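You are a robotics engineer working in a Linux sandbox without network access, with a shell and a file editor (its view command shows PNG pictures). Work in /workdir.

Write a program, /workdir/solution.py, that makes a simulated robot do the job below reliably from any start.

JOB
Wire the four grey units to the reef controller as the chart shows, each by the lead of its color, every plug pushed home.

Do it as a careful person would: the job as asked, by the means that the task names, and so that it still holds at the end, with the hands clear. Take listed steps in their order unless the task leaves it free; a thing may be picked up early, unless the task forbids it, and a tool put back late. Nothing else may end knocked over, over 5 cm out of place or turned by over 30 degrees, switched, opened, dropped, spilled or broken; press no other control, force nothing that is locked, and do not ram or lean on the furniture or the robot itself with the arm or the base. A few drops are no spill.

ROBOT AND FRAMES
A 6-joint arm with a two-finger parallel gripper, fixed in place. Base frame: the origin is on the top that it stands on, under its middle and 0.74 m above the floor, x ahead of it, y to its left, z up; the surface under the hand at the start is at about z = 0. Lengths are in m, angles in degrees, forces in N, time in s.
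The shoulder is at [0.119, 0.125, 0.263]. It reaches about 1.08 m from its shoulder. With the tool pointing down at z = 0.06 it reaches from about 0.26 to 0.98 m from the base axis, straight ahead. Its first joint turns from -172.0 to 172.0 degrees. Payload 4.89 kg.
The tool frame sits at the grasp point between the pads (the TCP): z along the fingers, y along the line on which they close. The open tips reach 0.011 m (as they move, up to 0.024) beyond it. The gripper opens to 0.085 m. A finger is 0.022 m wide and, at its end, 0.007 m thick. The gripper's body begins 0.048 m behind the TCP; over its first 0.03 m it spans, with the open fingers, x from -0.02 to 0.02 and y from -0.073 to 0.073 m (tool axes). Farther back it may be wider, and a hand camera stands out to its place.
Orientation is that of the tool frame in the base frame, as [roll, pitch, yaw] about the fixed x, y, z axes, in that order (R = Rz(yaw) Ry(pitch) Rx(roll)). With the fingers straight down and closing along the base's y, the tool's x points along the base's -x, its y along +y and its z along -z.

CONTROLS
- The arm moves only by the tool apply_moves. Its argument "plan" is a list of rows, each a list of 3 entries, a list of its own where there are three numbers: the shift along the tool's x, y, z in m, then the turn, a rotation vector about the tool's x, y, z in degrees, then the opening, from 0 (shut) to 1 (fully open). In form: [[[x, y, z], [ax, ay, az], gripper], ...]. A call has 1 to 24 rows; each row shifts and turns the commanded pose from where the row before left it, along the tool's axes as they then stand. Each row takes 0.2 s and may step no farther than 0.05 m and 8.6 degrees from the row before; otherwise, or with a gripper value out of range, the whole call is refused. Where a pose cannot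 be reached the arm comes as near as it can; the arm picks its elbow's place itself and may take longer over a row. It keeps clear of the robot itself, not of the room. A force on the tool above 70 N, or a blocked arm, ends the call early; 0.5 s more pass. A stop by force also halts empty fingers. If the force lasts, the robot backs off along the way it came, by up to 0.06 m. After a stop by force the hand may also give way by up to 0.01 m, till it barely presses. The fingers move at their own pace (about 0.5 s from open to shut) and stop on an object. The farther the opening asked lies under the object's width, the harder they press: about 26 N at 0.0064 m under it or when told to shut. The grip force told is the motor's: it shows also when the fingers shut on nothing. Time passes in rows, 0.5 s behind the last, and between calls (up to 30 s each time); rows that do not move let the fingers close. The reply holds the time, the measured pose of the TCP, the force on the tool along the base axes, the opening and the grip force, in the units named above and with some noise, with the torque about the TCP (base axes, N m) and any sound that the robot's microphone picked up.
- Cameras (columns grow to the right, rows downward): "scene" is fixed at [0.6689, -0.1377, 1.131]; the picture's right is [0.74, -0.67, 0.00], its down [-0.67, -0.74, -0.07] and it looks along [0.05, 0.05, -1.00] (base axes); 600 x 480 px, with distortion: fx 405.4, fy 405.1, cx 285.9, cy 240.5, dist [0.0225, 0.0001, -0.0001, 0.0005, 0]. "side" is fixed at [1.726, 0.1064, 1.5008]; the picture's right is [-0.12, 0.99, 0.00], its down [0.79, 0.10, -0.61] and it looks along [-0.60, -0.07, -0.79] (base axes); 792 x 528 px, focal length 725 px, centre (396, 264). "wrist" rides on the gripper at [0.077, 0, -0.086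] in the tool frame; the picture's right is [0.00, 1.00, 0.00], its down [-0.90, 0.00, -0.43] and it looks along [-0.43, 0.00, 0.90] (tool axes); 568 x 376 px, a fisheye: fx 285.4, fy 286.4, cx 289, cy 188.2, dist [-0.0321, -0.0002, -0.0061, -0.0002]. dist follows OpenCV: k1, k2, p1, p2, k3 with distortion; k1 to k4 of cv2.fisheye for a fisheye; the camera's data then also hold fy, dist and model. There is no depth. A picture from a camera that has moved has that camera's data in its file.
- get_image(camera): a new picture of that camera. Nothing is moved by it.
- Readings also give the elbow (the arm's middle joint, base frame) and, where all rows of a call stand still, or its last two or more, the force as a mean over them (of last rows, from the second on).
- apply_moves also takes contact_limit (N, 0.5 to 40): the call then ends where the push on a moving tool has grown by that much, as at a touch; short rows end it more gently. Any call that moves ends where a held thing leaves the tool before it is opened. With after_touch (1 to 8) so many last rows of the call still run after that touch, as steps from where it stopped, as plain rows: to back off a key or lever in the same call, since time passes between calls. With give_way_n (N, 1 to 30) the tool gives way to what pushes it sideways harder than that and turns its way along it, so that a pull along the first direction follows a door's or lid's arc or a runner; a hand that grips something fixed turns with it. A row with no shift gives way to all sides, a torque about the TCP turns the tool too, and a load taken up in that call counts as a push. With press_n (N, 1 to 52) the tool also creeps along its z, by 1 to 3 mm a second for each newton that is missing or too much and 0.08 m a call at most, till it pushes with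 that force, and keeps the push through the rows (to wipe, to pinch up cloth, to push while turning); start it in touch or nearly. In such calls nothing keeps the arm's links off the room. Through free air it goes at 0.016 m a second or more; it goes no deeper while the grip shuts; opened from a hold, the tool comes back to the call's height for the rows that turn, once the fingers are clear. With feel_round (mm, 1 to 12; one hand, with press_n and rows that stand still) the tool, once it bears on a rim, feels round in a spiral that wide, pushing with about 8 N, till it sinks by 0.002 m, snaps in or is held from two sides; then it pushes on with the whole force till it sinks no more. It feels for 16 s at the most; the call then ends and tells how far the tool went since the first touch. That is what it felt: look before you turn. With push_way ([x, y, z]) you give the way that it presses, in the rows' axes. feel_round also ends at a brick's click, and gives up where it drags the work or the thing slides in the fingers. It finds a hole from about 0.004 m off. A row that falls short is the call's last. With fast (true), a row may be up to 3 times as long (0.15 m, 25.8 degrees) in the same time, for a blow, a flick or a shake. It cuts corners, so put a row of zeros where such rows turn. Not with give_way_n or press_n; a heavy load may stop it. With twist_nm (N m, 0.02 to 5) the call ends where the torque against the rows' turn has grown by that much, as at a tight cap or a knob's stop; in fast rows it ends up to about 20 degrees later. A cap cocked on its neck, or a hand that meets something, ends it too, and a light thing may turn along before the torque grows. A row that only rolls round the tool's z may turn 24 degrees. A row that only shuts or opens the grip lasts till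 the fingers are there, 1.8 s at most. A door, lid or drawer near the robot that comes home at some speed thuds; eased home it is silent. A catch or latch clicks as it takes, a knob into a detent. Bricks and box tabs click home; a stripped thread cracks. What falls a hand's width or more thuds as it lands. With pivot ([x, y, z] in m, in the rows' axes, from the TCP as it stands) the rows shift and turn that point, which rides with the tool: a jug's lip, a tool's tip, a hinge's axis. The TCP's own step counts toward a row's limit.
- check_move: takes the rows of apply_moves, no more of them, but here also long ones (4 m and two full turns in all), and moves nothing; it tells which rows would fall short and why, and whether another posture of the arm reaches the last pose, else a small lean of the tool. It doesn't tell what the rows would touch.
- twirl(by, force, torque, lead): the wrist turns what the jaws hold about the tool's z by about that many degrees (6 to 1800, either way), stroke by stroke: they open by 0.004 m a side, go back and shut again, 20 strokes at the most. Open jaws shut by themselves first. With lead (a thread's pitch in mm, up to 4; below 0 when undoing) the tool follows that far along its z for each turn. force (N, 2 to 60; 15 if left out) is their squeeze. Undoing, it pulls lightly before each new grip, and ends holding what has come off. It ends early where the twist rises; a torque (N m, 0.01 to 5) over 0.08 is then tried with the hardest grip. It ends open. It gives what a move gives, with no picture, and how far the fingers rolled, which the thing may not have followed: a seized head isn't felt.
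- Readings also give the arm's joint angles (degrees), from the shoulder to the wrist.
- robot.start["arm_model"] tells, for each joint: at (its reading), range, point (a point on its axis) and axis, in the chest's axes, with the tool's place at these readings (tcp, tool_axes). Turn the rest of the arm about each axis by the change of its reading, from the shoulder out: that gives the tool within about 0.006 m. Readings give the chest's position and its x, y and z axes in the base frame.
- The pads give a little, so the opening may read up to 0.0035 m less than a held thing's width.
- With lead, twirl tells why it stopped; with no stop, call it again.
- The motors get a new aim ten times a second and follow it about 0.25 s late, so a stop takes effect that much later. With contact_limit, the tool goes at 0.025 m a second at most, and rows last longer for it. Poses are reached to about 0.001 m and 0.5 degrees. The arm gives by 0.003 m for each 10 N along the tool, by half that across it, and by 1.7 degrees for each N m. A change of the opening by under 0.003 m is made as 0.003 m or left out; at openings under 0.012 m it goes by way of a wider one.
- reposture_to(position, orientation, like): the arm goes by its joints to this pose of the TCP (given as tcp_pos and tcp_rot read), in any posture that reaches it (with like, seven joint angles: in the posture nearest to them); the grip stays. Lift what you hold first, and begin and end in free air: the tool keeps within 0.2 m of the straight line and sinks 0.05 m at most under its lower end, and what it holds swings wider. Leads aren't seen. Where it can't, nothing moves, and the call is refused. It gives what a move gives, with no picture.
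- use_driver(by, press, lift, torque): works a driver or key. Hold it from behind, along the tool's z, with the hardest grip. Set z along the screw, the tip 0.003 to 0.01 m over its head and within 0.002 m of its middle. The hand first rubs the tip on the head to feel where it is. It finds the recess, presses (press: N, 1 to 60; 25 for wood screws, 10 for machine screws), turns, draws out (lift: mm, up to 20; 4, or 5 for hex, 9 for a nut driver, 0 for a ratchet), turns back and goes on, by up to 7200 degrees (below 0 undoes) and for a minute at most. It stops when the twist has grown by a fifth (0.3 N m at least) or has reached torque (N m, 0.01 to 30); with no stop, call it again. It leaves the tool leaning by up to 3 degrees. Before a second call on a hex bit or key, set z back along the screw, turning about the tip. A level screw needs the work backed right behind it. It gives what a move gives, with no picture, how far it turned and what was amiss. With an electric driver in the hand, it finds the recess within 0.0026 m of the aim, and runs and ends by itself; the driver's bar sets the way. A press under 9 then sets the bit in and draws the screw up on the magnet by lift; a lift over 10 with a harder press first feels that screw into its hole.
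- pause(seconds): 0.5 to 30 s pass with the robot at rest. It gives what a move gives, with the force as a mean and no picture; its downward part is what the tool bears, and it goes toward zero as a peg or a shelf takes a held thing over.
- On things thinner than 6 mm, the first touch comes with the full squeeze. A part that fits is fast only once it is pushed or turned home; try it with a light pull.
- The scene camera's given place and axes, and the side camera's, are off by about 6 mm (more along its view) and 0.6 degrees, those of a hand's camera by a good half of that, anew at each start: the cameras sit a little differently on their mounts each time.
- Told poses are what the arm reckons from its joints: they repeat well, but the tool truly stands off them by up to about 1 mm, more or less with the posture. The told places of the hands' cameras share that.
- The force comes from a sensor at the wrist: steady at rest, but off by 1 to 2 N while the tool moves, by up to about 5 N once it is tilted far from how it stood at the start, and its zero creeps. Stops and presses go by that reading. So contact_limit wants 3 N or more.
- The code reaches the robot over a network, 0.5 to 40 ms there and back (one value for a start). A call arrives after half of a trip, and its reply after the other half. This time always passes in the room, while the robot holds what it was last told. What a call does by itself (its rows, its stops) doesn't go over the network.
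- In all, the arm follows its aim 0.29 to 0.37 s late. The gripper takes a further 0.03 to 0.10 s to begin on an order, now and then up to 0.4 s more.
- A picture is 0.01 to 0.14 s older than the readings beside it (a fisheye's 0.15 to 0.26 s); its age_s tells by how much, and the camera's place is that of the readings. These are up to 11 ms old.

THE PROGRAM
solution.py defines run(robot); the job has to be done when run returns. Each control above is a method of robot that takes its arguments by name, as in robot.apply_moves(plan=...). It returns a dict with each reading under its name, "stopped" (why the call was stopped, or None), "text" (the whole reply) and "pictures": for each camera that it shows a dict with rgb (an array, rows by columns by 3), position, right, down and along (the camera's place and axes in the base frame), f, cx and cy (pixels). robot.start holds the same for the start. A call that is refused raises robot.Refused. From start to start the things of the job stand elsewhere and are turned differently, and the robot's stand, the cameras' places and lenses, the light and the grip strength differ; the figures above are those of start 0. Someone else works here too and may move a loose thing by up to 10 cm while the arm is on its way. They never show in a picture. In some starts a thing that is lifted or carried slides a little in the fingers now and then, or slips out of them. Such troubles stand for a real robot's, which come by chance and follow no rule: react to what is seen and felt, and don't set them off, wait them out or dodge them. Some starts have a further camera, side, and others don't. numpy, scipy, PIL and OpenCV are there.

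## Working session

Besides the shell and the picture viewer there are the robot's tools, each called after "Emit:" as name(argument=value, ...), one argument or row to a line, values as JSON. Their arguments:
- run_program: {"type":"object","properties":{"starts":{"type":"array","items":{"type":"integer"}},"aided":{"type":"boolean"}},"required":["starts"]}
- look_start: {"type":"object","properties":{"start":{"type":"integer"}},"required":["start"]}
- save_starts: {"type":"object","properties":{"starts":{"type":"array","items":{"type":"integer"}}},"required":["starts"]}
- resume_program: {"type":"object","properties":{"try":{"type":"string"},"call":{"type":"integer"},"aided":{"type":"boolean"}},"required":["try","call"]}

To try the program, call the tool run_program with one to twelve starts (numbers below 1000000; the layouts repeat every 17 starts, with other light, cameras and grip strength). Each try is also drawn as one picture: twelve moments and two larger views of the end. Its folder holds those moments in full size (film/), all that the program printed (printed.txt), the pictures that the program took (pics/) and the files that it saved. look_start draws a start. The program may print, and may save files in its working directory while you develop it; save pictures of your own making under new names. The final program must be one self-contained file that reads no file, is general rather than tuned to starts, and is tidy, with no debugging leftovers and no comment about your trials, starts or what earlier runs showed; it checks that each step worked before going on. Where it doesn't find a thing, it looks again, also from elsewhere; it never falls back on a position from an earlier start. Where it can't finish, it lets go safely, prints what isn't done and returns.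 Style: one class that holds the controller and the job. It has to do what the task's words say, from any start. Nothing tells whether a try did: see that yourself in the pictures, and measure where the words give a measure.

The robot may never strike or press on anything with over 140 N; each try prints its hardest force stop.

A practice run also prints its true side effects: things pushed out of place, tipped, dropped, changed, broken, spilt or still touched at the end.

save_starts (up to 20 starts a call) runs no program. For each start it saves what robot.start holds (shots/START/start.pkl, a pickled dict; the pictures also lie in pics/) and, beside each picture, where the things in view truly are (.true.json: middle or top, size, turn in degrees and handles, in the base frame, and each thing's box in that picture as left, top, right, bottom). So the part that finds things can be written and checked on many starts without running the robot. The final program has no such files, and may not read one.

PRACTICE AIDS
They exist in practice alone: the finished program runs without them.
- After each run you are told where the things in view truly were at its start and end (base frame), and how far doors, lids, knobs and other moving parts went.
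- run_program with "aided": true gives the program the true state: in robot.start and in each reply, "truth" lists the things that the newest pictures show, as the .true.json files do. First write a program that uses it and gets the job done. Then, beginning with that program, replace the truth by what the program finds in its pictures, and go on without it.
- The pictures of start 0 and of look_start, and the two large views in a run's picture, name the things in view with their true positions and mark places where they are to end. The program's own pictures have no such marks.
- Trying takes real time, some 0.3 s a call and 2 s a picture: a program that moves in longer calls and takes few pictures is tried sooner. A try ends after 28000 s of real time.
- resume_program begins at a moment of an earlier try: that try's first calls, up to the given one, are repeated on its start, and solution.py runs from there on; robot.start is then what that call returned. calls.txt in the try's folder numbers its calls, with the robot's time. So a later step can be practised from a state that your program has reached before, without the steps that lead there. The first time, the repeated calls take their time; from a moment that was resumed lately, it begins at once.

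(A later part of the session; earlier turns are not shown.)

```bash
cd /workdir && sed -n 420,880p solution.py
```

```text
                       rod(elbow + 0.007 * left, knuckle - 0.127 * left, 0.043, 13),
                       rod(knuckle - 0.145 * left, knuckle, 0.044, 5),
                       rod(knuckle - 0.02 * link, wrist, 0.044, 4),
                       rod(wrist - 0.02 * fingers, tcp - 0.09 * fingers, 0.043, 7)])
    hand = np.dstack([tcp[:, None] + HAND[:, :3] @ axes.transpose(0, 2, 1),
                      np.broadcast_to(HAND[:, 3], (len(tcp), len(HAND)))])
    return SimpleNamespace(spare=spare, swing=np.degrees(swing), inner=inner, outer=outer, hand=hand)


def sweep(arm, first, second):
    """Close-set poses from one pose to another, round the arm's first axis."""
    ends = np.array([first, second], float)
    facing = posture(arm, ends).swing + 180
    ends[:, 3] = facing + wrap(ends[:, 3] - facing)
    count = int(max(norm(ends[1, :3] - ends[0, :3]) / 0.01, np.abs(ends[1, 3:] - ends[0, 3:]).max() / 4))
    flat = ends[:, :2] - arm.origin[:2]
    ends[:, :2] = np.c_[norm(flat), np.arctan2(flat[:, 1], flat[:, 0])]
    path = np.linspace(*ends, count + 2)
    path[:, :2] = arm.origin[:2] + path[:, :1] * np.c_[np.cos(path[:, 1]), np.sin(path[:, 1])]
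    return path


def line(first, second):
    """Close-set poses on the straight line from one pose to another."""
    second = np.r_[second[:3], first[3] + wrap(second[3] - first[3]), second[4:]]
    return np.linspace(first, second, int(norm(second[:3] - first[:3]) / 0.01) + 3)


def within_reach(arm, pose):
    """The pose, leaning outward and then drawn in as far as it takes to reach it."""
    out = pose[:2] - arm.origin[:2]
    side = np.arctan2(out[1], out[0]) - np.radians(pose[3])
    share = np.linspace(0, 1, 10)[:, None]
    poses = np.tile(pose, (20, 1)).astype(float)
    poses[:, 4:] = 45 * np.array([np.cos(side), np.sin(side)])
    poses[:10, 4:] = share * poses[:10, 4:] + (1 - share) * pose[4:]
    poses[10:, :2] -= 0.25 * share * out
    farther = poses + np.r_[0.02 * out, 0.0, 0.0, 0.0, 0.0]
    return poses[(np.minimum(posture(arm, poses).spare, posture(arm, farther).spare) > 0).argmax()]


def rows_along(poses, opening):
    """Rows of a plan that lead from each pose to the next."""
    axes = Rotation.from_matrix(axes_of(poses))
    back = axes[:-1].inv()
    return [[shift.tolist(), spin.tolist(), opening / FULL_OPENING] for shift, spin in
            zip(back.apply(np.diff(poses[:, :3], axis=0)), (back * axes[1:]).as_rotvec(degrees=True))]


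def plans_along(path, opening, pace, ramp):
    """Plans that follow a path; each gathers and loses speed over ramp rows."""
    axes = Rotation.from_matrix(axes_of(path))
    effort = np.maximum(norm(np.diff(path[:, :3], axis=0)) / pace,
                        np.degrees((axes[:-1].inv() * axes[1:]).magnitude()) / 8.0)
    along = np.r_[0.0, np.cumsum(effort + 1e-9)]
    calls = int(np.ceil(along[-1] / (23 - ramp)))
    steps = np.convolve(np.ones(int(np.ceil(along[-1] / calls))), np.ones(ramp))
    shares = np.r_[0.0, np.cumsum(steps) / steps.sum(), 1.0, 1.0]
    return [rows_along(np.stack([np.interp((call + shares) * along[-1] / calls, along, column)
                                 for column in path.T], 1), opening) for call in range(calls)]


def lowered(thing, styles, floor):
    """Poses with the fingertips round a thing, down to its underside but above the floor.

    A style is a heading, pitch and roll against the thing. Also gives the height of the tips.
    """
    poses = np.c_[np.tile(thing[:3], (len(styles), 1)), styles + thing[3:]]
    axes = axes_of(poses)
    corner = FINGER * np.abs(axes[:, 2, 0]) + (PLUG_OPENING / 2 + 0.007) * np.abs(axes[:, 2, 1])
    poses[:, 2] = heights = np.maximum(thing[2] - BODY[2], floor + corner)
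    return backed_off(poses, TIP), heights


def grip_poses(plug, floor):
    """Poses that grip a plug, best first, and how awkward each is."""
    styles = grid((0, -6, 6, -12, 12), (8, 14, 20, 26, 32, 38, 3, -8, -18, -28), (0, -6, 6, -12, 12))
    poses, heights = lowered(plug, styles, floor)
    shallow = heights - plug[2] + BODY[2]
    cost = norm((styles - [0, 8, 0]) / [10, 15, 12]) + (shallow / 0.007) ** 2 + 3 * (styles[:, 1] < 0)
    order = [index for index in np.argsort(cost) if shallow[index] < 0.0105]
    return poses[order], cost[order]


def backed_off(poses, distance):
    """The poses drawn back along the fingers."""
    poses = np.array(poses)
    poses[..., :3] -= distance * axes_of(poses)[..., 2]
    return poses


def chart_grips(place):
    """Poses that hold the chart by the middle of its top edge, the most upright first."""
    edge = to_base(place, on_board(0.0, CHART_HEIGHT - 0.012))
    return np.array([np.r_[edge, place[2] + about, pitch, roll] for pitch in (0, 8, -8, 16, -16, 24, -24)
                     for about, roll in ((0, -CHART_LEAN), (180, CHART_LEAN))])


# --------------------------------------------------------------- the leads

def finger_boxes(pose, width):
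    axes = axes_of(pose)
    return [(pose[:3] + axes @ [0, side * (width / 2 + out), z], axes, np.array(half))
            for side in (-1, 1) for out, z, half in ((0.0045, 0.003, (0.012, 0.005, 0.023)),
                                                     (0.007, -0.035, (0.014, 0.014, 0.024)),
                                                     (0.03, -0.05, (0.02, 0.03, 0.028)))]


def add_tints(view, row, fingers, others):
    """Adds to a view how much of each lead's colour each pixel shows, and what lies before it.

    The fingers and the other boxes hide what is behind them.
    """
    pixels = np.dstack(np.meshgrid(*map(np.arange, view.rgb.shape[1::-1])))
    view.rays = rays_of(view, pixels)
    to_table = view.origin[2] / np.maximum(-view.rays[..., 2], 0.05)
    to_row = ray_range(view.origin, view.rays, row_boxes(row))
    view.range = np.minimum(to_table, to_row)
    spots = to_local(row, view.origin + view.rays * view.range[..., None])[..., :2]
    view.known = in_picture(view, pixels, 2) & np.isinf(ray_range(view.origin, view.rays, fingers))
    view.bench = (view.known & ((spots > TABLE[0]) & (spots < TABLE[1])).all(-1)
                  & (ray_range(view.origin, view.rays, others, 0.005) > view.range))
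    smooth = cv2.GaussianBlur(view.rgb.astype(np.float32), (0, 0), 0.6)
    table = view.bench & np.isinf(to_row)
    white = np.median(smooth[table if table.sum() > 2000 else view.known], 0)
    hue, saturation, value = cv2.split(cv2.cvtColor(smooth / (white + 1), cv2.COLOR_RGB2HSV))
    saturation *= np.clip(value / 0.3, 0, 1)
    view.tints = {colour: np.clip((saturation / full - 0.25) / 0.55, 0, 1) * (np.abs(wrap(hue - middle)) < spread)
                  for colour, (middle, spread, full) in TINTS.items()}
    return view


def lead_points(view, colours):
    """The points of the bench at which the view shows these colours."""
    marked = view.bench & (sum(view.tints[colour] for colour in colours) > 0.6)
    return view.origin + view.rays[marked] * (view.range[marked][:, None] - 0.003)


@cache
def plug_parts():
    """Points round a plug's body, its strain relief with the first bit of cord, and its pin."""
    corner = grid(*[(0, 1)] * 3)[1:]
    body = grid(*[(-1, 1)] * 3)[:, None] * (BODY + 0.0037 * (corner / norm(corner)[:, None] - 1))
    angles = np.arange(8) * np.pi / 4

    def cone(*ends):
        return np.vstack([np.c_[np.full(8, x), r * np.cos(angles), r * np.sin(angles)] for x, r in ends])

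    return (body.reshape(-1, 3), cone((-0.01, 0.0052), (-0.028, 0.0019)),
            cone((BODY[0], 0.0025), (BODY[0] + 0.01, 0.0025)))


def outline_distance(view, plug, pixels):
    """How many pixels outside the coloured outline of a plug at that pose each pixel lies."""
    axes, distances = axes_of(plug), []
    for part in plug_parts():
        corners = project(view, plug[:3] + part @ axes.T)
        hull = corners[cv2.convexHull(corners.astype(np.float32), returnPoints=False)[:, 0]]
        normals = (np.roll(hull, -1, 0) - hull)[:, ::-1] * [1, -1]
        normals /= norm(normals)[:, None] + 1e-9
        distances.append((pixels @ normals.T - (hull * normals).sum(1)).max(1))
    body, tail, pin = distances
    pin_in_front = (view.origin - plug[:3]) @ axes[:, 0] > BODY[0]
    return np.maximum(np.minimum(body, tail), -pin if pin_in_front else -np.inf)


def fit_plug(views, colour, guess, spread):
    """The pose of a plug whose outline fits the views, and how well it does, up to 1.

    The spread tells how far it may be off, along and about the guess's own axes.
    """
    windows = []
    for view in views:
        scale = view.focal[0] / norm(guess[:3] - view.origin)
        span = np.arange(-int(0.04 * scale), int(0.04 * scale) + 1, max(1, round(scale / 1100)))
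        pixels = np.round(project(view, guess[:3])) + grid(span, span)
        pixels = pixels[in_picture(view, pixels) & (outline_distance(view, guess, pixels) < 0.009 * scale)]
        at = tuple(pixels.astype(int).T[::-1])
        known = view.known[at] & (view.range[at] > norm(guess[:3] - view.origin) - 0.03)
        known &= sum(tint[at] for name, tint in view.tints.items() if name != colour) < 0.3
        if known.sum() < 30:
            return guess, 0.0
        windows.append((view, scale, pixels[known], view.tints[colour][at][known]))

    def placed(change):
        change = change[:6] * spread
        return guess + np.r_[axes_of(guess) @ change[:3], change[3:]]

    def misfit(change, soft):
        errors = [change]
        for view, scale, pixels, tint in windows:
            outside = outline_distance(view, placed(change), pixels) - 0.3 * change[6]
            errors.append(2 * (0.5 - 0.5 * np.tanh(outside / max(1.0, soft * scale)) - tint))
        return np.concatenate(errors)

    change = np.zeros(7)
    for soft in (0.0025, 0.0):
        change = least_squares(misfit, change, args=(soft,), method="lm", ftol=1e-3, max_nfev=80).x
    scores = []
    for view, scale, pixels, tint in windows:
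        outside = outline_distance(view, placed(change), pixels) - 0.3 * change[6]
        inner, rim = outside < -0.5, (outside > 1) & (outside < 2 + 0.002 * scale)
        scores.append(tint[inner].sum() / (inner.sum() + 5) - tint[rim].sum() / (rim.sum() + 1))
    return placed(change), min(scores)


def find_plugs(view, colour):
    """The poses of the plugs of a colour that lie on the bench in a view, likeliest first."""
    tint = (view.tints[colour] * view.bench).astype(np.float32)
    levels = np.clip(np.round(2 * np.log2(0.004 * view.focal[0] / view.range)), 1, 7)
    cores = np.zeros(tint.shape, bool)
    for level in np.unique(levels[tint > 0.5]):
        cores |= (levels == level) & (cv2.GaussianBlur(tint, (0, 0), 2 ** (level / 2)) > 0.68)
    labels, count = ndimage.label(cores & (view.range < 0.8))
    found = []
    for label in 1 + np.argsort(-np.bincount(labels.ravel())[1:count + 1])[:5]:
        rays, ranges = view.rays[labels == label], view.range[labels == label]
        height = np.median(view.origin[2] + rays[:, 2] * ranges) + BODY[2]
        points = view.origin + rays * ((height - view.origin[2]) / rays[:, 2:])
        if len(points) < 6:
            continue
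        along = np.linalg.svd(points - points.mean(0), full_matrices=False)[2][0]
        heading = np.degrees(np.arctan2(along[1], along[0]))
        found.append(max((fit_plug([view], colour, np.r_[points.mean(0), heading + about, 0, 0],
                                   [0.004, 0.004, 0.001, 15, 1, 0]) for about in (0, 180)),
                         key=lambda fit: fit[1]))
    return [plug for plug, score in sorted(found, key=lambda fit: -fit[1]) if score > 0.65]


def finger_room(view, plug):
    """The pose by a plug where the fingers get lowest, and the height of what lies under them."""
    span = np.arange(-0.03, 0.0305, 0.001)
    points = grid(span, span, [0.0])
    pixels = project(view, plug[:3] + points @ turn(plug[3]).T - 0.002 * UP)
    tint = ndimage.map_coordinates(sum(view.tints.values()), pixels.T[::-1], order=1)
    taken = ((tint > 0.5) & (outline_distance(view, plug, pixels) > 1.5)).reshape(len(span), -1)
    thick = ndimage.binary_opening(taken, cv2.getStructuringElement(cv2.MORPH_ELLIPSE, (9, 9)))
    heights = np.where(thick, 2 * BODY[2], CORD * taken).ravel()
    shifts = grid((-0.001, 0.002), (0.0, -0.0025, 0.0025), [0.0])
    floors = [np.sort(heights[(np.abs(points - shift) < [FINGER + 0.001, PLUG_OPENING / 2 + 0.008, 1]).all(1)
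                              & (np.abs(points[:, 1]) > 0.0075)])[-8] for shift in shifts]
    return shifted(plug, axes_of(plug) @ shifts[np.argmin(floors)]), min(floors)


def free_side(view, plug, colours):
    """The way across a plug that leads away from these colours close beside it; zero if there are none."""
    along, across, _ = ((lead_points(view, colours) - plug[:3]) @ turn(plug[3])).T
    beside = across[(np.abs(along) < 0.02) & (np.abs(across) < 0.024)]
    return -np.sign(beside.sum()) * (len(beside) > 10) * turn(plug[3])[:, 1]


def cord_spots(view, colour):
    """Poses, both ways round, along a lead's cord where it lies straight and level: alone, or else doubled."""
    own, every = lead_points(view, [colour]), lead_points(view, TINTS)
    alone, doubled = [], []
    for point in own[np.unique(own // 0.01, axis=0, return_index=True)[1]]:
        near = every[norm(every - point) < 0.02]
        if len(near) > 10:
            _, spread, ways = np.linalg.svd((near - near.mean(0)) / len(near) ** 0.5, full_matrices=False)
            own_share = np.sum(norm(own - point) < 0.02) / len(near)
            if spread[0] > 0.009 and spread[1] < 0.007 and abs(ways[0, 2]) < 0.3 and own_share > 0.9:
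                heading = np.degrees(np.arctan2(ways[0, 1], ways[0, 0]))
                spots = alone if spread[1] < 0.0022 else doubled
                spots += [np.r_[near.mean(0), heading + about, 0, 0] for about in (0, 180)]
    return alone or doubled


def covered(view, colour):
    """How many pixels of a lead's cord other leads hide in a view."""
    own = (view.tints[colour] * view.bench).astype(np.float32)
    bridged = own
    for angle in np.arange(12) * np.pi / 12:
        x, y = round(7 * np.cos(angle)), round(7 * np.sin(angle))
        stroke = cv2.line(np.zeros((15, 15), np.uint8), (7 - x, 7 - y), (7 + x, 7 + y), 1)
        bridged = np.maximum(bridged, cv2.morphologyEx(own, cv2.MORPH_CLOSE, stroke))
    return (bridged * (sum(view.tints.values()) - view.tints[colour])).sum()


def line_colours(view, chart):
    """How much of each colour, in the order of TINTS, the view shows on each line of the chart."""
    bars = on_board(np.arange(-0.06, 0.09, 0.003), chart_lines()[:, None] - 0.006)
    pixels = np.moveaxis(project(view, to_base(chart, bars)), -1, 0)[::-1]
    return np.array([ndimage.map_coordinates(ndimage.maximum_filter(tint, 5), pixels, order=1).mean(1)
                     for tint in view.tints.values()]).T


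def assigned(scores):
    """The best column for each row, no two alike, and the lead over the next best choice."""
    rows = range(len(scores))
    ranked = sorted(((scores[rows, order].sum(), order) for order in permutations(rows)), reverse=True)
    return ranked[0][1], ranked[0][0] - ranked[1][0]


class ReefWiring:
    """Drives the arm and does the job. A step that fails raises RuntimeError."""

    def __init__(self, robot):
        self.robot = robot
        self.arm = measure_arm(robot.start)
        self.reply = robot.start
        self.pose = pose_of(robot.start)
        self.opening = FULL_OPENING
        self.mount = np.zeros(6)
        self.sounds = []
        self.row = self.chart = self.chart_home = None
        self.wiring = {}     # colour: the sockets of its port and its unit
        self.seated = {}     # socket: the colour of the plug in it
        self.last_seen = {}  # colour: where a loose plug of it was, in the row's frame
        self.misses = []     # where grips have failed since the last good one
        self.held = None     # the held plug's middle in the tool frame, and the fingers' slant to it

    # ------------------------------------------------------------- moving

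    def apply(self, plan, **guard):
        """Runs a plan, and tells whether it ran to its end."""
        try:
            self.reply = self.robot.apply_moves(plan=plan, **guard)
        except self.robot.Refused as refusal:
            raise RuntimeError(f"a move was refused: {refusal}") from refusal
        self.pose = pose_of(self.reply)
        self.sounds += [text for text in self.reply["text"].splitlines() if text.startswith("heard")]
        return not self.reply["stopped"]

    def follow(self, path, pace=0.045, ramp=2, **guard):
        for plan in plans_along(path, self.opening, pace, ramp):
            if not self.apply(plan, **guard):
                raise RuntimeError("a move was stopped: " + self.reply["stopped"])

    def glide(self, goal, pace=0.02, **guard):
        """Goes straight to a pose near by, and tells whether nothing stopped the hand."""
        return all(self.apply(plan, **guard)
                   for plan in plans_along(line(self.pose, goal), self.opening, pace, 1))

    def nudge(self, offset, rows=1):
        """Shifts the aim of the arm, which gives where it presses on something."""
        return self.work(np.outer(np.arange(1, rows + 1) / rows, np.r_[offset, 0, 0, 0]))

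    def work(self, changes, pivot=(0, 0, 0)):
        """Changes the aim of the arm, from where it is now, turning about a point of the tool frame."""
        poses = self.pose + np.vstack([np.zeros(6), changes, changes[-1], changes[-1]])
        poses[:, :3] -= (axes_of(poses) - axes_of(self.pose)) @ pivot
        return self.apply(rows_along(poses, self.opening))

    def force(self):
        return np.array(self.reply["contact_force"], float)

    def set_opening(self, opening):
        self.opening = opening
        self.apply(rows_along(np.array([self.pose] * 4), opening))
        return self.reply["gripper_width"]

    def seated_boxes(self):
        return [box(self.row, SOCKETS[socket] - [0, 0.02, 0], [BODY[1], 0.02, BODY[2]])
                for socket in self.seated]

    def clearance(self, poses, mind_chart=True):
        """The room to spare round the arm at each pose; below zero where it can't go."""
        stance = posture(self.arm, poses)
        moving = np.hstack([stance.outer, stance.hand])
        gaps = [gap_to(moving, STAND + row_boxes(self.row)), gap_to(stance.hand, self.seated_boxes()),
                (norm(moving[..., :2] - POLE) - moving[..., 3]).min(1) - POLE_RADIUS,
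                (stance.outer[..., 2] - stance.outer[..., 3]).min(1) - 0.03, 0.02 * stance.spare]
        if mind_chart:
            gaps += [gap_to(balls, chart_boxes(self.chart)) - margin for balls, margin in
                     ((stance.inner, 0.012), (stance.outer, 0.025), (stance.hand, 0.012))]
        return np.min(gaps, 0)

    def approachable(self, grips):
        """Which of the grips the hand can come down to along its fingers."""
        return np.all([self.clearance(backed_off(grips, away)) > 0.001 for away in (0, HOVER / 2, HOVER)], 0)

    def route(self, start, goal, lowest=0.13):
        """A clear path that crosses no lower than the given height, or None."""
        ends = np.array([start, goal])
        room = np.minimum(self.clearance(ends), 0.015) - 0.003
        for enough, height in product((min(room.max(), 0.012), 0.002), np.arange(lowest, 0.6, 0.04)):
            tops = [end if end[2] >= height else within_reach(self.arm, np.r_[end[:2], height, end[3:]])
                    for end in ends]
            corners = [start, *tops, goal]
            path = np.vstack([sweep(self.arm, *pair) for pair in zip(corners, corners[1:])])
            wanted = (room + 0.05 * norm(path[:, None, :3] - ends[:, :3])).min(1)
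            if (self.clearance(path) > np.minimum(wanted, enough)).all():
                return path
        return None

    def feasible(self, path):
        poses = path[np.linspace(0, len(path) - 1, min(len(path), 21)).astype(int)]
        with suppress(self.robot.Refused):
            return "short" not in self.robot.check_move(plan=rows_along(poses, self.opening))["text"]
        return False

    def travel(self, goals, lowest=0.13, **gait):
        """Goes to the first of the goals that the arm can get to, and returns its index."""
        for index in np.flatnonzero(self.clearance(goals) > 0)[:12]:
            path = self.route(self.pose, goals[index], lowest)
            if path is not None and self.feasible(path):
                self.follow(path, **gait)
                return index
        raise RuntimeError("the arm finds no clear way")

    # ------------------------------------------------------------ looking

    def picture(self):
        return self.robot.get_image(camera="wrist")["pictures"]["wrist"]

    def view(self):
        return add_tints(make_view(self.picture(), self.mount), self.row,
                         finger_boxes(self.pose, self.reply["gripper_width"]),
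                         STAND + chart_boxes(self.chart) + self.seated_boxes())

    def aim_at(self, target, offset, heading=0.0):
        """Points the camera at a target from about that offset, both in the row's frame.

        The heading that the hand prefers is counted from the row's inward direction.
        """
        *angles, aside, stretch = grid(np.arange(-180, 180, 20), np.arange(-35, 66, 10),
                                       np.arange(-40, 41, 10), (-0.6, 0, 0.6), (1.0, 1.25, 1.5)).T
        poses = np.zeros((len(aside), 6))
        poses[:, 3:] = np.transpose(angles) + [self.row[2] + 90 + heading, 0, 0]
        axes = axes_of(poses)
        sight = np.einsum("nij,nj->ni", axes @ self.arm.eye_axes, np.outer(aside, [1, 0, 0]) + [0, -0.2, 1])
        eyes = -sight * (norm(offset) * stretch / norm(sight))[:, None]
        poses[:, :3] = to_base(self.row, target) + eyes - axes @ self.arm.eye
        cost = norm(np.c_[(eyes @ turn(self.row[2]) - offset) / (0.15 * norm(offset)),
                          angles[0] / 60, angles[2] / 25, aside / 0.4])
        poses = poses[np.argsort(cost + 100 * (poses[:, 2] < 0.09))[:4000]]
        poses = poses[self.clearance(poses) > 0.015]
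        self.travel(poses[np.sort(np.unique(posture(self.arm, poses).swing // 4, return_index=True)[1])])

    def find_bench(self):
        """Finds the row of housings and the chart, looking round from where the hand is."""
        fixed = [make_view(picture) for picture in self.robot.start["pictures"].values()]
        top = within_reach(self.arm, np.r_[self.pose[:2], 0.46, self.pose[3], 0, 0])
        wrist = top[:3] - self.arm.hand * axes_of(top)[:, 2]
        facing = posture(self.arm, top).swing[0] + 180
        self.follow(line(self.pose, top))
        views = []
        for pitch, headings in ((10, (-110, 0, 110)), (45, (135, 45, -45, -135))):
            for heading in headings:
                path = sweep(self.arm, self.pose, np.r_[self.pose[:3], facing + heading, pitch, 0])
                path[:, :3] = wrist + self.arm.hand * axes_of(path)[:, :, 2]
                path[0, :3] = self.pose[:3]
                self.follow(path)
                views.append(make_view(self.picture()))
            rows = search_pattern(fixed + views, row_pattern(0.011), (-0.2, -0.9), (1.0, 0.9),
                                  np.arange(0.0, 360.0, 4.0))
            row_score, row = best_place(fixed + views, row_pattern(0.004), rows)
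            behind = to_base(row, [0, 0.3, 0])[:2]
            charts = search_pattern(fixed + views, chart_pattern(0.018), behind - 0.3, behind + 0.3,
                                    row[2] + np.arange(-40.0, 41.0, 4.0))
            chart_score, chart = best_place(fixed + views, chart_pattern(0.006), charts)
            if row_score > 0.6 and chart_score > 0.5:
                self.row, self.chart, self.opening = row, chart, PLUG_OPENING
                return
        raise RuntimeError("the controller and the chart aren't in sight")

    def look_at_chart(self, aside=0.0):
        """Takes a view of the chart and measures its place anew."""
        about = self.chart[2] - self.row[2]
        self.aim_at(to_local(self.row, to_base(self.chart, on_board(0.0, 0.11))),
                    turn(about) @ [aside, -0.22, 0.26], about)
```

```bash
cd /workdir && sed -n 880,1338p solution.py
```

```text
                    turn(about) @ [aside, -0.22, 0.26], about)
        view = self.view()
        places = search_pattern([view], chart_pattern(0.018), self.chart[:2] - 0.15, self.chart[:2] + 0.15,
                                self.chart[2] + np.arange(-40.0, 41.0, 4.0))
        score, place = best_place([view], chart_pattern(0.004), [self.chart] + places[:2])
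        if score < 0.5:
            raise RuntimeError("the chart isn't where it was")
        self.chart = place
        return view

    def locate_sockets(self):
        """Measures the row's place and the camera's mount on the sockets; returns the views."""
        pictures = []
        for looks in (((0.17, 0), (0.0, 0), (-0.17, 0), (-0.13, -130), (0.13, 130)),
                      ((0.2, 150), (0.0, 110), (-0.2, -150), (0.0, -60))):
            for x, heading in looks:
                with suppress(RuntimeError):
                    self.aim_at([x, 0, 0.045], [0, -0.14, 0.17], heading)
                    pictures.append(self.picture())
            mount, row, misfits = fit_rings(pictures, self.row)
            if (misfits < 0.6).sum() >= 18:
                self.mount, self.row = mount, row
                return [make_view(picture, mount) for picture in pictures]
        raise RuntimeError("the sockets can't be made out")

    def read_chart(self, row_views):
        """Reads which lead goes to which unit and port, by the labels on the housings."""
        for aside in (0.0, 0.1, -0.1):
            view = self.look_at_chart(aside)
            labels = match_labels(view, self.chart, row_views, self.row)
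            choices, leads = zip(*map(assigned, (line_colours(view, self.chart),
                                                 labels[:, UNITS], labels[:, PORTS])))
            if min(leads) > 0.2:
                self.wiring = {list(TINTS)[colour]: (PORTS[port], UNITS[unit])
                               for colour, unit, port in zip(*choices)}
                return
        raise RuntimeError("the chart can't be read")

    # ---------------------------------------------------------- the chart

    def make_room(self):
        """Sets the chart aside if the shoulder would meet it as the arm swings along the bench."""
        over_bench = to_base(self.row, grid(np.linspace(-0.48, 0.48, 25), (-0.02, 0.1), [0.3]))
        balls = posture(self.arm, [within_reach(self.arm, np.r_[point, self.row[2] + 90, 8, 0])
                                   for point in over_bench]).inner.reshape(-1, 4)
        if gap_to(balls, chart_boxes(self.chart)) > 0.022:
            return
        leads = np.zeros((0, 3))
        for side in (0.38, -0.38):
            with suppress(RuntimeError):
                self.aim_at([side, 0.15, 0], [0, 0, 0.45])
                leads = np.vstack([leads, lead_points(self.view(), TINTS)])
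        self.look_at_chart()
        foot = grid((-1, 1), (-1, 1), [0]) * np.r_[CHART_FOOT, 0]
        rear = max(0.46, to_local(self.row, to_base(self.chart, foot))[:, 1].max() + 0.002)
        board = on_board(*grid(np.linspace(-0.21, 0.21, 15), np.linspace(0.06, CHART_HEIGHT, 9)).T)
        moves = grid(np.arange(-0.3, 0.301, 0.01), np.arange(-0.1, 0.101, 0.02), (0, -10, 10))
        for move in moves[np.argsort(norm(moves / [1, 0.5, 150]))]:
            place = self.chart + turn(self.row[2]) @ move
            x, y, _ = to_local(self.row, to_base(place, foot)).T
            if (np.abs(x).max() < 0.55 and y.min() > 0.12 and y.max() < rear
                    and gap_to(balls, chart_boxes(place)) > 0.033
                    and gap_to(np.c_[to_base(place, board), np.zeros(len(board))], STAND) > 0.005
                    and (np.abs(to_local(place, leads)[:, :2]) < CHART_FOOT + 0.008).all(1).sum() < 10
                    and len(self.chart_holds(place))):
                self.move_chart(place)
                return
        raise RuntimeError("there is no room to set the chart aside")

    def chart_holds(self, place):
        """The pairs of grips, of the chart where it stands and at a place, that the arm can take."""
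        room = []
        for end in (self.chart, place):
            grips = chart_grips(end)
            room += [gap_to(posture(self.arm, grips).outer, chart_boxes(end)),
                     self.clearance(grips, mind_chart=False),
                     self.clearance(backed_off(grips, HOVER), mind_chart=False)]
        return np.stack([chart_grips(self.chart), chart_grips(place)], 1)[np.min(room, 0) > 0.012]

    def move_chart(self, place):
        """Carries the chart by its top edge to a place, and looks whether it stands there."""
        holds = self.chart_holds(place)
        grip, goal = holds[self.travel(backed_off(holds[:, 0], HOVER))]
        self.set_opening(0.05)
        try:
            if not self.glide(grip, contact_limit=5) or not 0.001 < self.set_opening(0.0) < 0.008:
                raise RuntimeError("the chart's edge wasn't gripped")
            if self.chart_home is None:
                self.chart_home = self.chart
            self.follow(line(self.pose, shifted(grip, 0.008 * UP)), pace=0.004)
            self.follow(line(self.pose, shifted(goal, 0.008 * UP)), pace=0.012, ramp=4)
            self.glide(goal, pace=0.003, contact_limit=8)
        finally:
            if not self.opening:
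                self.chart = self.chart + np.r_[(self.pose - grip)[:2], wrap(self.pose[3] - grip[3])]
            self.set_opening(0.05)
            self.glide(backed_off(self.pose, HOVER))
            self.opening = PLUG_OPENING
        self.look_at_chart()
        if norm(self.chart[:2] - place[:2]) > 0.015:
            raise RuntimeError("the chart doesn't stand where it was put")

    def restore_chart(self):
        """Puts the chart back where it stood before it was set aside."""
        self.look_at_chart()
        away = self.chart - self.chart_home
        if norm(away[:2]) > 0.015:
            self.move_chart(self.chart_home + away * 0.006 / norm(away[:2]))

    # ------------------------------------------------- taking up a lead

    def grips_for(self, view, plug):
        """The clear grips of a plug, best first, and how awkward each is."""
        ground = max(0.0, plug[2] + 0.011 - ray_range(plug[:3] + 0.01 * UP, -UP, row_boxes(self.row)))
        middle, floor = finger_room(view, plug)
        poses, costs = grip_poses(middle, ground + floor + 0.0013)
        clear = self.approachable(poses)
        return poses[clear], costs[clear]

    def sightings(self, view, colour):
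        """What a view shows of a lead, each plug or else just the cord, with the trouble of taking it."""
        cord, plugs = lead_points(view, [colour]), find_plugs(view, colour)[:2]
        if len(cord) < 60:
            return []
        found = [SimpleNamespace(colour=colour, plug=None, rest=np.median(cord, 0), trouble=100 + 1 / len(cord))]
        port, unit = self.wiring[colour]
        for plug in plugs:
            self.last_seen[colour] = to_local(self.row, plug[:3])
            rest = next((other[:3] for other in plugs if other is not plug), found[0].rest)
            reversed_loop = ((rest - plug[:3]) @ axes_of(plug)[:, 1] > 0) != (unit > port)
            misses = sum(norm(miss - plug[:3]) < 0.015 for miss in self.misses)
            trouble = (min(self.grips_for(view, plug)[1], default=HOPELESS) + 0.4 * reversed_loop
                       + min(2 * covered(view, colour), 3) + HOPELESS * (misses / 2) ** 2)
            found.append(SimpleNamespace(colour=colour, plug=plug, rest=rest, trouble=trouble))
        return found

    def choose_plug(self, colours):
        """Searches the bench for loose plugs of these colours, and returns the best sighting."""
        found = []
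        for x, y, *_ in [self.last_seen[colour] for colour in colours if colour in self.last_seen] + SEARCH_SPOTS:
            with suppress(RuntimeError):
                if abs(x) < 0.3:
                    self.aim_at([x, y, 0], [0, -0.04, 0.3 if y < 0 else 0.4])
                else:
                    self.aim_at([x, y, 0], [0, 0, 0.38], -70 * np.sign(x))
                view = self.view()
                found += [sighting for colour in colours for sighting in self.sightings(view, colour)]
            if (any(sighting.trouble < HOPELESS for sighting in found)
                    or {sighting.colour for sighting in found if sighting.plug is not None} == set(colours)):
                break
        if not found:
            raise RuntimeError("no loose lead is in sight")
        return min(found, key=lambda sighting: sighting.trouble)

    def measure_plug(self, colour, plug):
        """Measures a plug from two sides, ending above it. Returns its pose and the last view."""
        for side in (1, -1, 0.6):
            spot, about = to_local(self.row, plug[:3]), plug[3] - self.row[2]
            aside = 0.08 * turn(about)[:, 1]
            from_row = spot - [np.clip(spot[0], -0.1, 0.1), 0.04, 0]
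            self.aim_at(spot, side * np.sign(aside @ from_row) * aside + 0.21 * UP, about - 90)
            first = self.view()
            plug = min(find_plugs(first, colour), key=lambda seen: norm(seen[:3] - plug[:3]), default=plug)
            self.travel(backed_off(self.grips_for(first, plug)[0], HOVER), lowest=0.1)
            second = self.view()
            fitted, score = fit_plug([first, second], colour, plug, [0.004, 0.004, 0.006, 8, 12, 0])
            if score > 0.75:
                if -5 < fitted[4] < 8:   # too slight a tilt to tell from lying flat
                    fitted[4] = 0.0
                resting = BODY[2] + 0.0003 + 0.0105 * abs(axes_of(fitted)[2, 0])
                if fitted[2] < resting + 0.0035:
                    fitted[2] = resting
                return fitted, second
        raise RuntimeError(f"the {colour} plug can't be made out")

    def part_cords(self, plug, grip, away):
        """Brings the shut fingers over a plug from its free side and opens them, to keep a hanging cord out."""
        over = lowered(plug, grip[None, 3:] - plug[3:], plug[2] + BODY[2] + 0.002)[0][0]
        beside = shifted(over, 0.011 * away)
        self.set_opening(0.0)
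        for pose in (backed_off(beside, 0.04), beside, over):
            self.follow(line(self.pose, pose), pace=0.004, ramp=1, contact_limit=6)
        self.set_opening(PLUG_OPENING)

    def pick(self, colour, thing, grips, thickness, away=(0, 0, 0)):
        """Grips a plug or a cord at the given pose; the way away from a cord that hangs by it may be given."""
        grip = grips[self.travel(backed_off(grips, HOVER), lowest=0.07)]
        if any(away):
            self.part_cords(thing, grip, away)
        else:
            self.follow(line(self.pose, backed_off(grip, 0.03)), pace=0.02, ramp=1)
        if not self.glide(grip, pace=0.003, contact_limit=6):
            self.glide(shifted(self.pose, 0.0015 * UP))
        middle = (thing[:3] - self.pose[:3]) @ axes_of(self.pose) * [1, 0, 1]
        slant = self.pose[4] - thing[4]
        width = self.set_opening(0.0)
        if abs(width - thickness) > 0.0025:
            raise RuntimeError(f"the {colour} lead wasn't gripped")
        self.held = SimpleNamespace(colour=colour, middle=middle, slant=slant)
        self.misses.clear()

    def pinch_cord(self, sighting):
        """Takes a lead whose plug can't be gripped by its cord, a little behind that plug."""
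        end = sighting.rest if sighting.plug is None else sighting.plug[:3]
        styles = grid([0], (0, 12, -12, 24, -24, 36), (0, -6, 6))

        def grips(spot):
            poses = lowered(spot, styles, spot[2] - 0.0022)[0]
            return poses[self.approachable(poses)]

        def trouble(spot):
            shunned = self.misses + [self.seat_of(socket)[:3] for socket in self.seated]
            return (norm(spot[:3] + 0.07 * axes_of(spot)[:, 0] - end)
                    + sum(max(0.0, 0.2 - 2.5 * norm(point - spot[:3])) for point in shunned))

        def best(rank):
            for spot in sorted(cord_spots(self.view(), sighting.colour), key=rank):
                if len(grips(spot)):
                    return spot
            self.misses.clear()   # the plugs get another chance
            raise RuntimeError(f"the {sighting.colour} lead can't be gripped where it lies")

        self.aim_at(to_local(self.row, end), [0, -0.04, 0.3])
        rough = best(trouble)
        self.misses.append(rough[:3])
        self.travel(backed_off(grips(rough), HOVER), lowest=0.1)
        exact = best(lambda spot: norm(spot[:3] - rough[:3]) + abs(wrap(spot[3] - rough[3])) / 1000)
        self.pick(sighting.colour, exact, grips(exact), 1.3 * CORD)   # one strand or two

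    # -------------------------------------------------- carrying a lead

    def hand_for(self, thing):
        """The pose of the hand that puts what it holds at a pose."""
        pose = thing + [0, 0, 0, 0, self.held.slant, 0]
        return shifted(pose, -axes_of(pose) @ self.held.middle)

    def hand_at(self, x, y, z, heading=0.0):
        """The same for a point of the row's frame, with a heading from the inward direction."""
        return self.hand_for(np.r_[to_base(self.row, [x, y, z]), self.row[2] + 90 + heading, 0, 0])

    def landing(self, colour):
        """The x in front of the row where a lead's loose plug lies clear of the others."""
        near = SOCKETS[self.open_sockets(colour)[-1], 0]
        xs = near + np.arange(-0.06, 0.061, 0.005)
        room = np.abs(xs[:, None] - SOCKETS[list(self.seated), 0]).min(1, initial=0.07)
        return xs[(room - 0.1 * np.abs(xs - near)).argmax()]

    def carry(self, corners, pace):
        """Takes the hanging lead smoothly through the poses, and tells whether there was a way."""
        corners = [self.pose, *corners]
        path = np.vstack([sweep(self.arm, *pair) for pair in zip(corners, corners[1:])])
        leaning = np.array([within_reach(self.arm, pose) for pose in path])
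        path = np.vstack([path[:1], ndimage.uniform_filter1d(leaning, 5, 0, mode="nearest"), leaning[-1:]])
        room = self.clearance(path)
        if room.min() < min(room[0], 0.003) - 0.003 or not self.feasible(path):
            return False
        self.follow(path, pace, ramp=6)
        return True

    def bring_lead(self, rest, above, descent):
        """Lifts a whole lead clear over the rest of it, takes it to a pose and lowers it from there."""
        self.follow(line(self.pose, backed_off(self.pose, HOVER)), pace=0.02)
        over = np.r_[(self.pose[:2] + rest[:2]) / 2, above[2], self.pose[3], self.held.slant, 0]
        if not any(self.carry([shifted(over, share * (above - over)[:3])], 0.035) for share in (0, 0.2, 0.4, 0.7)):
            raise RuntimeError("the lead can't be lifted")
        if not (self.carry([above], 0.03) and self.carry(descent, 0.025)):
            raise RuntimeError("the lead can't be brought to the front")

    def lay_out(self, sighting):
        """Lays a lead along the front of the row by its cord, so that a plug comes to lie free."""
        self.pinch_cord(sighting)
        x = self.landing(sighting.colour)
        side = np.sign(x)
        ends = np.array([self.hand_at(x - 0.06 * side, -0.1, 0.03, -about * side) for about in (80, 55)])
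        if len(self.open_sockets(sighting.colour)) == 2:
            end, back = ends[np.argmax(self.clearance(ends) > 0)], -side * turn(self.row[2])[:, 0]
            self.bring_lead(sighting.rest, shifted(end, 0.12 * back + (CARRY_HEIGHT - 0.05) * UP),
                            [shifted(end, 0.1 * back + 0.2 * UP), shifted(end, 0.06 * UP)])
        self.travel(ends, lowest=0.12, contact_limit=6)
        self.let_go()

    def lay_down(self):
        """Lays what the fingers still hold in front of the row if it can, and lets go."""
        if self.holding():
            x = np.clip(to_local(self.row, self.pose[:3])[0], -0.25, 0.25)
            with suppress(RuntimeError):
                self.travel([self.hand_at(x, y, 0.04) for y in (-0.085, -0.11)], lowest=0.105, contact_limit=6)
        self.let_go()

    def holding(self):
        return self.held is not None and self.reply["gripper_width"] > 0.0008

    def let_go(self):
        """Lowers what the fingers hold till it rests, opens them and draws back."""
        if self.held:
            self.last_seen[self.held.colour] = to_local(self.row, self.pose[:3])
        if self.holding():
            down = line(self.pose, np.r_[self.pose[:2], TIP + 0.004, self.pose[3:]])
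            clear = np.cumprod(self.clearance(down) > -0.003).sum()
            self.glide(down[max(clear - 1, 0)], contact_limit=4)
        self.release()

    def release(self):
        self.held = None
        self.set_opening(PLUG_OPENING)
        if self.pose[2] < 0.13 and self.clearance(backed_off(self.pose, 0.05)) > 0:
            self.glide(backed_off(self.pose, 0.05))

    # ------------------------------------------------------- plugging in

    def open_sockets(self, colour):
        return [socket for socket in self.wiring[colour] if socket not in self.seated]

    def leads_lacking(self, count):
        """The colours of the leads that have just so many plugs still loose."""
        return [colour for colour in self.wiring if len(self.open_sockets(colour)) == count]

    def seat_of(self, socket):
        """The pose of a plug that is home in a socket."""
        return np.r_[to_base(self.row, SOCKETS[socket] - [0, BODY[0], 0]), self.row[2] + 90, 0, 0]

    def heard(self, word, since):
        return any(word in sound for sound in self.sounds[since:])

    def push_home(self, home):
        """Pushes the held plug on, wiggling it where it sticks. Tells whether it snapped in."""
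        right, inward, _ = turn(self.row[2]).T
        pin = PIN[self.held.colour]
        tip = self.held.middle + (BODY[0] + pin - 0.005) * inward @ axes_of(home)
        wiggle = [np.sin(angle) * np.r_[0.0022 * right, 1, 0, 0] - np.cos(angle) * np.r_[0.003 * UP, 0, -2, 0]
                  for angle in np.linspace(0, 2 * np.pi, 7)] + [np.zeros(6)]
        rest, since, was_short = self.force(), len(self.sounds), np.inf
        going = self.nudge((home - self.pose)[:3] - inward * (pin - 0.001), rows=2)
        for _ in range(24):
            force, short = self.force() - rest, (home - self.pose)[:3] @ inward
            push, in_hole = -force @ inward, -0.004 < short < pin - 0.002
            if not going or self.heard("snap", since) or push > (46 if in_hole else 16) or short < -0.007:
                break
            step = np.r_[0.002 * inward + in_hole * 0.4 * (force + push * inward) / ARM_STIFFNESS, 0, 0, 0]
            stuck, was_short = push > 5 and was_short - short < 0.0012, short
            going = self.work(step + (wiggle if stuck else wiggle[-1:]), tip)
        self.nudge(-inward * max((rest - self.force()) @ inward - 1, 0) / ARM_STIFFNESS)
        return self.heard("snap", since)

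    def plug_in(self, socket):
        """Puts the held plug into a socket, feeling above and below for the hole if need be."""
        colour, home = self.held.colour, self.hand_for(self.seat_of(socket))
        if self.held.slant < 0:
            raise RuntimeError("the fingers lean toward the housing, so the plug needs a new grip")
        before = -turn(self.row[2])[:, 1] * (PIN[colour] + 0.007)
        self.travel([shifted(home, 1.3 * before)], lowest=0.1, contact_limit=8)
        for rise in (-0.0008, -0.005, 0.0035):
            if self.reply["gripper_width"] < 0.009:
                raise RuntimeError("the plug slipped out")
            self.glide(shifted(home, before + rise * UP))
            if self.push_home(shifted(home, rise * UP)):
                self.release()
                self.seated[socket] = colour
                return
            self.nudge(1.3 * before, rows=4)
        raise RuntimeError("the plug didn't go home")

    def inspect(self):
        """Looks at every seated plug. Forgets those that are gone, and redoes one that stands out."""
        for x in (-0.17, 0.0, 0.17):
            near = [socket for socket in self.seated if abs(SOCKETS[socket, 0] - x) < 0.08]
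            if not near:
                continue
            self.aim_at([x, -0.02, SOCKETS[0, 2]], [0, -0.02, 0.2])
            view = self.view()
            level = view.origin + view.rays * ((SOCKETS[0, 2] - view.origin[2]) / view.rays[..., 2:])
            view.known &= to_local(self.row, level)[..., 1] < -0.002   # the glossy fronts mirror the plugs
            for socket in near:
                colour, seat = self.seated[socket], self.seat_of(socket)
                plug, score = fit_plug([view], colour, seat, [0.004, 0.001, 0, 2, 0, 0])
                out = (seat - plug)[:3] @ axes_of(seat)[:, 0]
                if score < 0.5 or out > 0.0033:
                    del self.seated[socket]
                    self.last_seen[colour] = SOCKETS[socket] - [0, 0.06, 0]
                if score >= 0.5 and out > 0.0033:
                    self.pick(colour, plug, self.grips_for(view, plug)[0], 2 * BODY[1])
                    self.nudge(-0.025 * axes_of(seat)[:, 0], rows=10)
                    self.plug_in(socket)

    # ------------------------------------------------------------ the job

    def insist(self, step):
        """Runs a step, up to three times if it fails."""
        for _ in range(2):
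            with suppress(RuntimeError):
                return step()
        return step()

    def prepare(self):
        self.find_bench()
        self.make_room()
        self.read_chart(self.locate_sockets())

    def wire_one_plug(self):
        """Seats the loose plug of a lead that is half done, or else the first plug of another."""
        sighting = self.choose_plug(self.leads_lacking(1) or self.leads_lacking(2))
        if sighting.trouble >= HOPELESS:
            self.lay_out(sighting)
            return
        colour, sockets = sighting.colour, self.open_sockets(sighting.colour)
        self.misses.append(sighting.plug[:3])
        plug, view = self.measure_plug(colour, sighting.plug)
        self.pick(colour, plug, self.grips_for(view, plug)[0], 2 * BODY[1],
                  free_side(view, plug, self.leads_lacking(0)))
        if len(sockets) == 2:
            x = self.landing(colour)
            self.last_seen[colour] = x, -0.08
            curl = np.sign((sighting.rest - self.pose[:3]) @ axes_of(self.pose)[:, 1])
            x += 0.02 * np.sign(x) - 0.015 * curl   # the loose plug hangs to one side and tips toward the port
            self.bring_lead(sighting.rest, self.hand_at(x, -0.012, CARRY_HEIGHT),
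                            [self.hand_at(x, -0.025, 0.22), self.hand_at(SOCKETS[sockets[0], 0], -0.05, 0.09)])
        else:
            self.follow(line(self.pose, backed_off(self.pose, HOVER)), contact_limit=8)
        self.plug_in(sockets[0])

    def wire_all(self):
        """Seats plug after plug; all are looked over at the end, and whenever one was heard to pop."""
        inspected = 0
        for _ in range(36):
            try:
                if len(self.seated) == len(SOCKETS) or self.heard("pop", inspected):
                    inspected = len(self.sounds)
                    self.inspect()
                    if len(self.seated) == len(SOCKETS):
                        return
                self.wire_one_plug()
            except RuntimeError as setback:
                print("Trying again:", setback)
                self.lay_down()

    def stand_clear(self):
        if self.row is not None:
            with suppress(RuntimeError):
                self.aim_at([0, 0, 0], [0, -0.1, 0.42])

    def run(self):
        try:
            self.insist(self.prepare)
            self.wire_all()
        except RuntimeError as setback:
            print("Stopped:", setback)
        try:
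            if self.chart_home is not None:
                self.insist(self.restore_chart)
        except RuntimeError as setback:
            print("Not done: the chart isn't back in its place:", setback)
        self.stand_clear()
        for colour in TINTS:
            if colour not in self.wiring or self.open_sockets(colour):
                print(f"Not done: the {colour} lead isn't plugged in at both ends")


def run(robot):
    ReefWiring(robot).run()
```

```bash
cd /workdir && for d in runs/039_*; do echo "== $d"; cat $d/printed.txt | head -20; done; ls runs/039_start601851 runs/039_start601851/film; ls runs/039_start601851/pics | tail -12; cat sb.sh
```

```text
== runs/039_start443066
== runs/039_start48357
== runs/039_start506392
== runs/039_start601851
== runs/039_start665084
== runs/039_start687513
== runs/039_start708550
== runs/039_start725956
== runs/039_start730249
== runs/039_start774271
== runs/039_start824940
== runs/039_start903722
runs/039_start601851:
calls.txt
film
film.png
pics
printed.txt
solution.py

runs/039_start601851/film:
00_0s.png
01_41s.png
02_67s.png
03_97s.png
04_127s.png
05_163s.png
06_217s.png
07_272s.png
08_339s.png
09_424s.png
10_524s.png
11_617s.png
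338_wrist.json
338_wrist.png
361_wrist.json
361_wrist.png
364_wrist.json
364_wrist.png
367_wrist.json
367_wrist.png
371_wrist.json
371_wrist.png
384_wrist.json
384_wrist.png
for d in runs/$1_start*; do echo "== $d"; grep -E "SETBACK|stopped|pop|thud|pinch_cord:|part_cords:|FAULT" $d/log.txt | sed -e 's/; the commanded pose[^[]*//' -e 's/the force on the tool changed by as much as was asked/CONTACT/' -e 's/  */ /g' | cut -c1-${2:-170}; done
```

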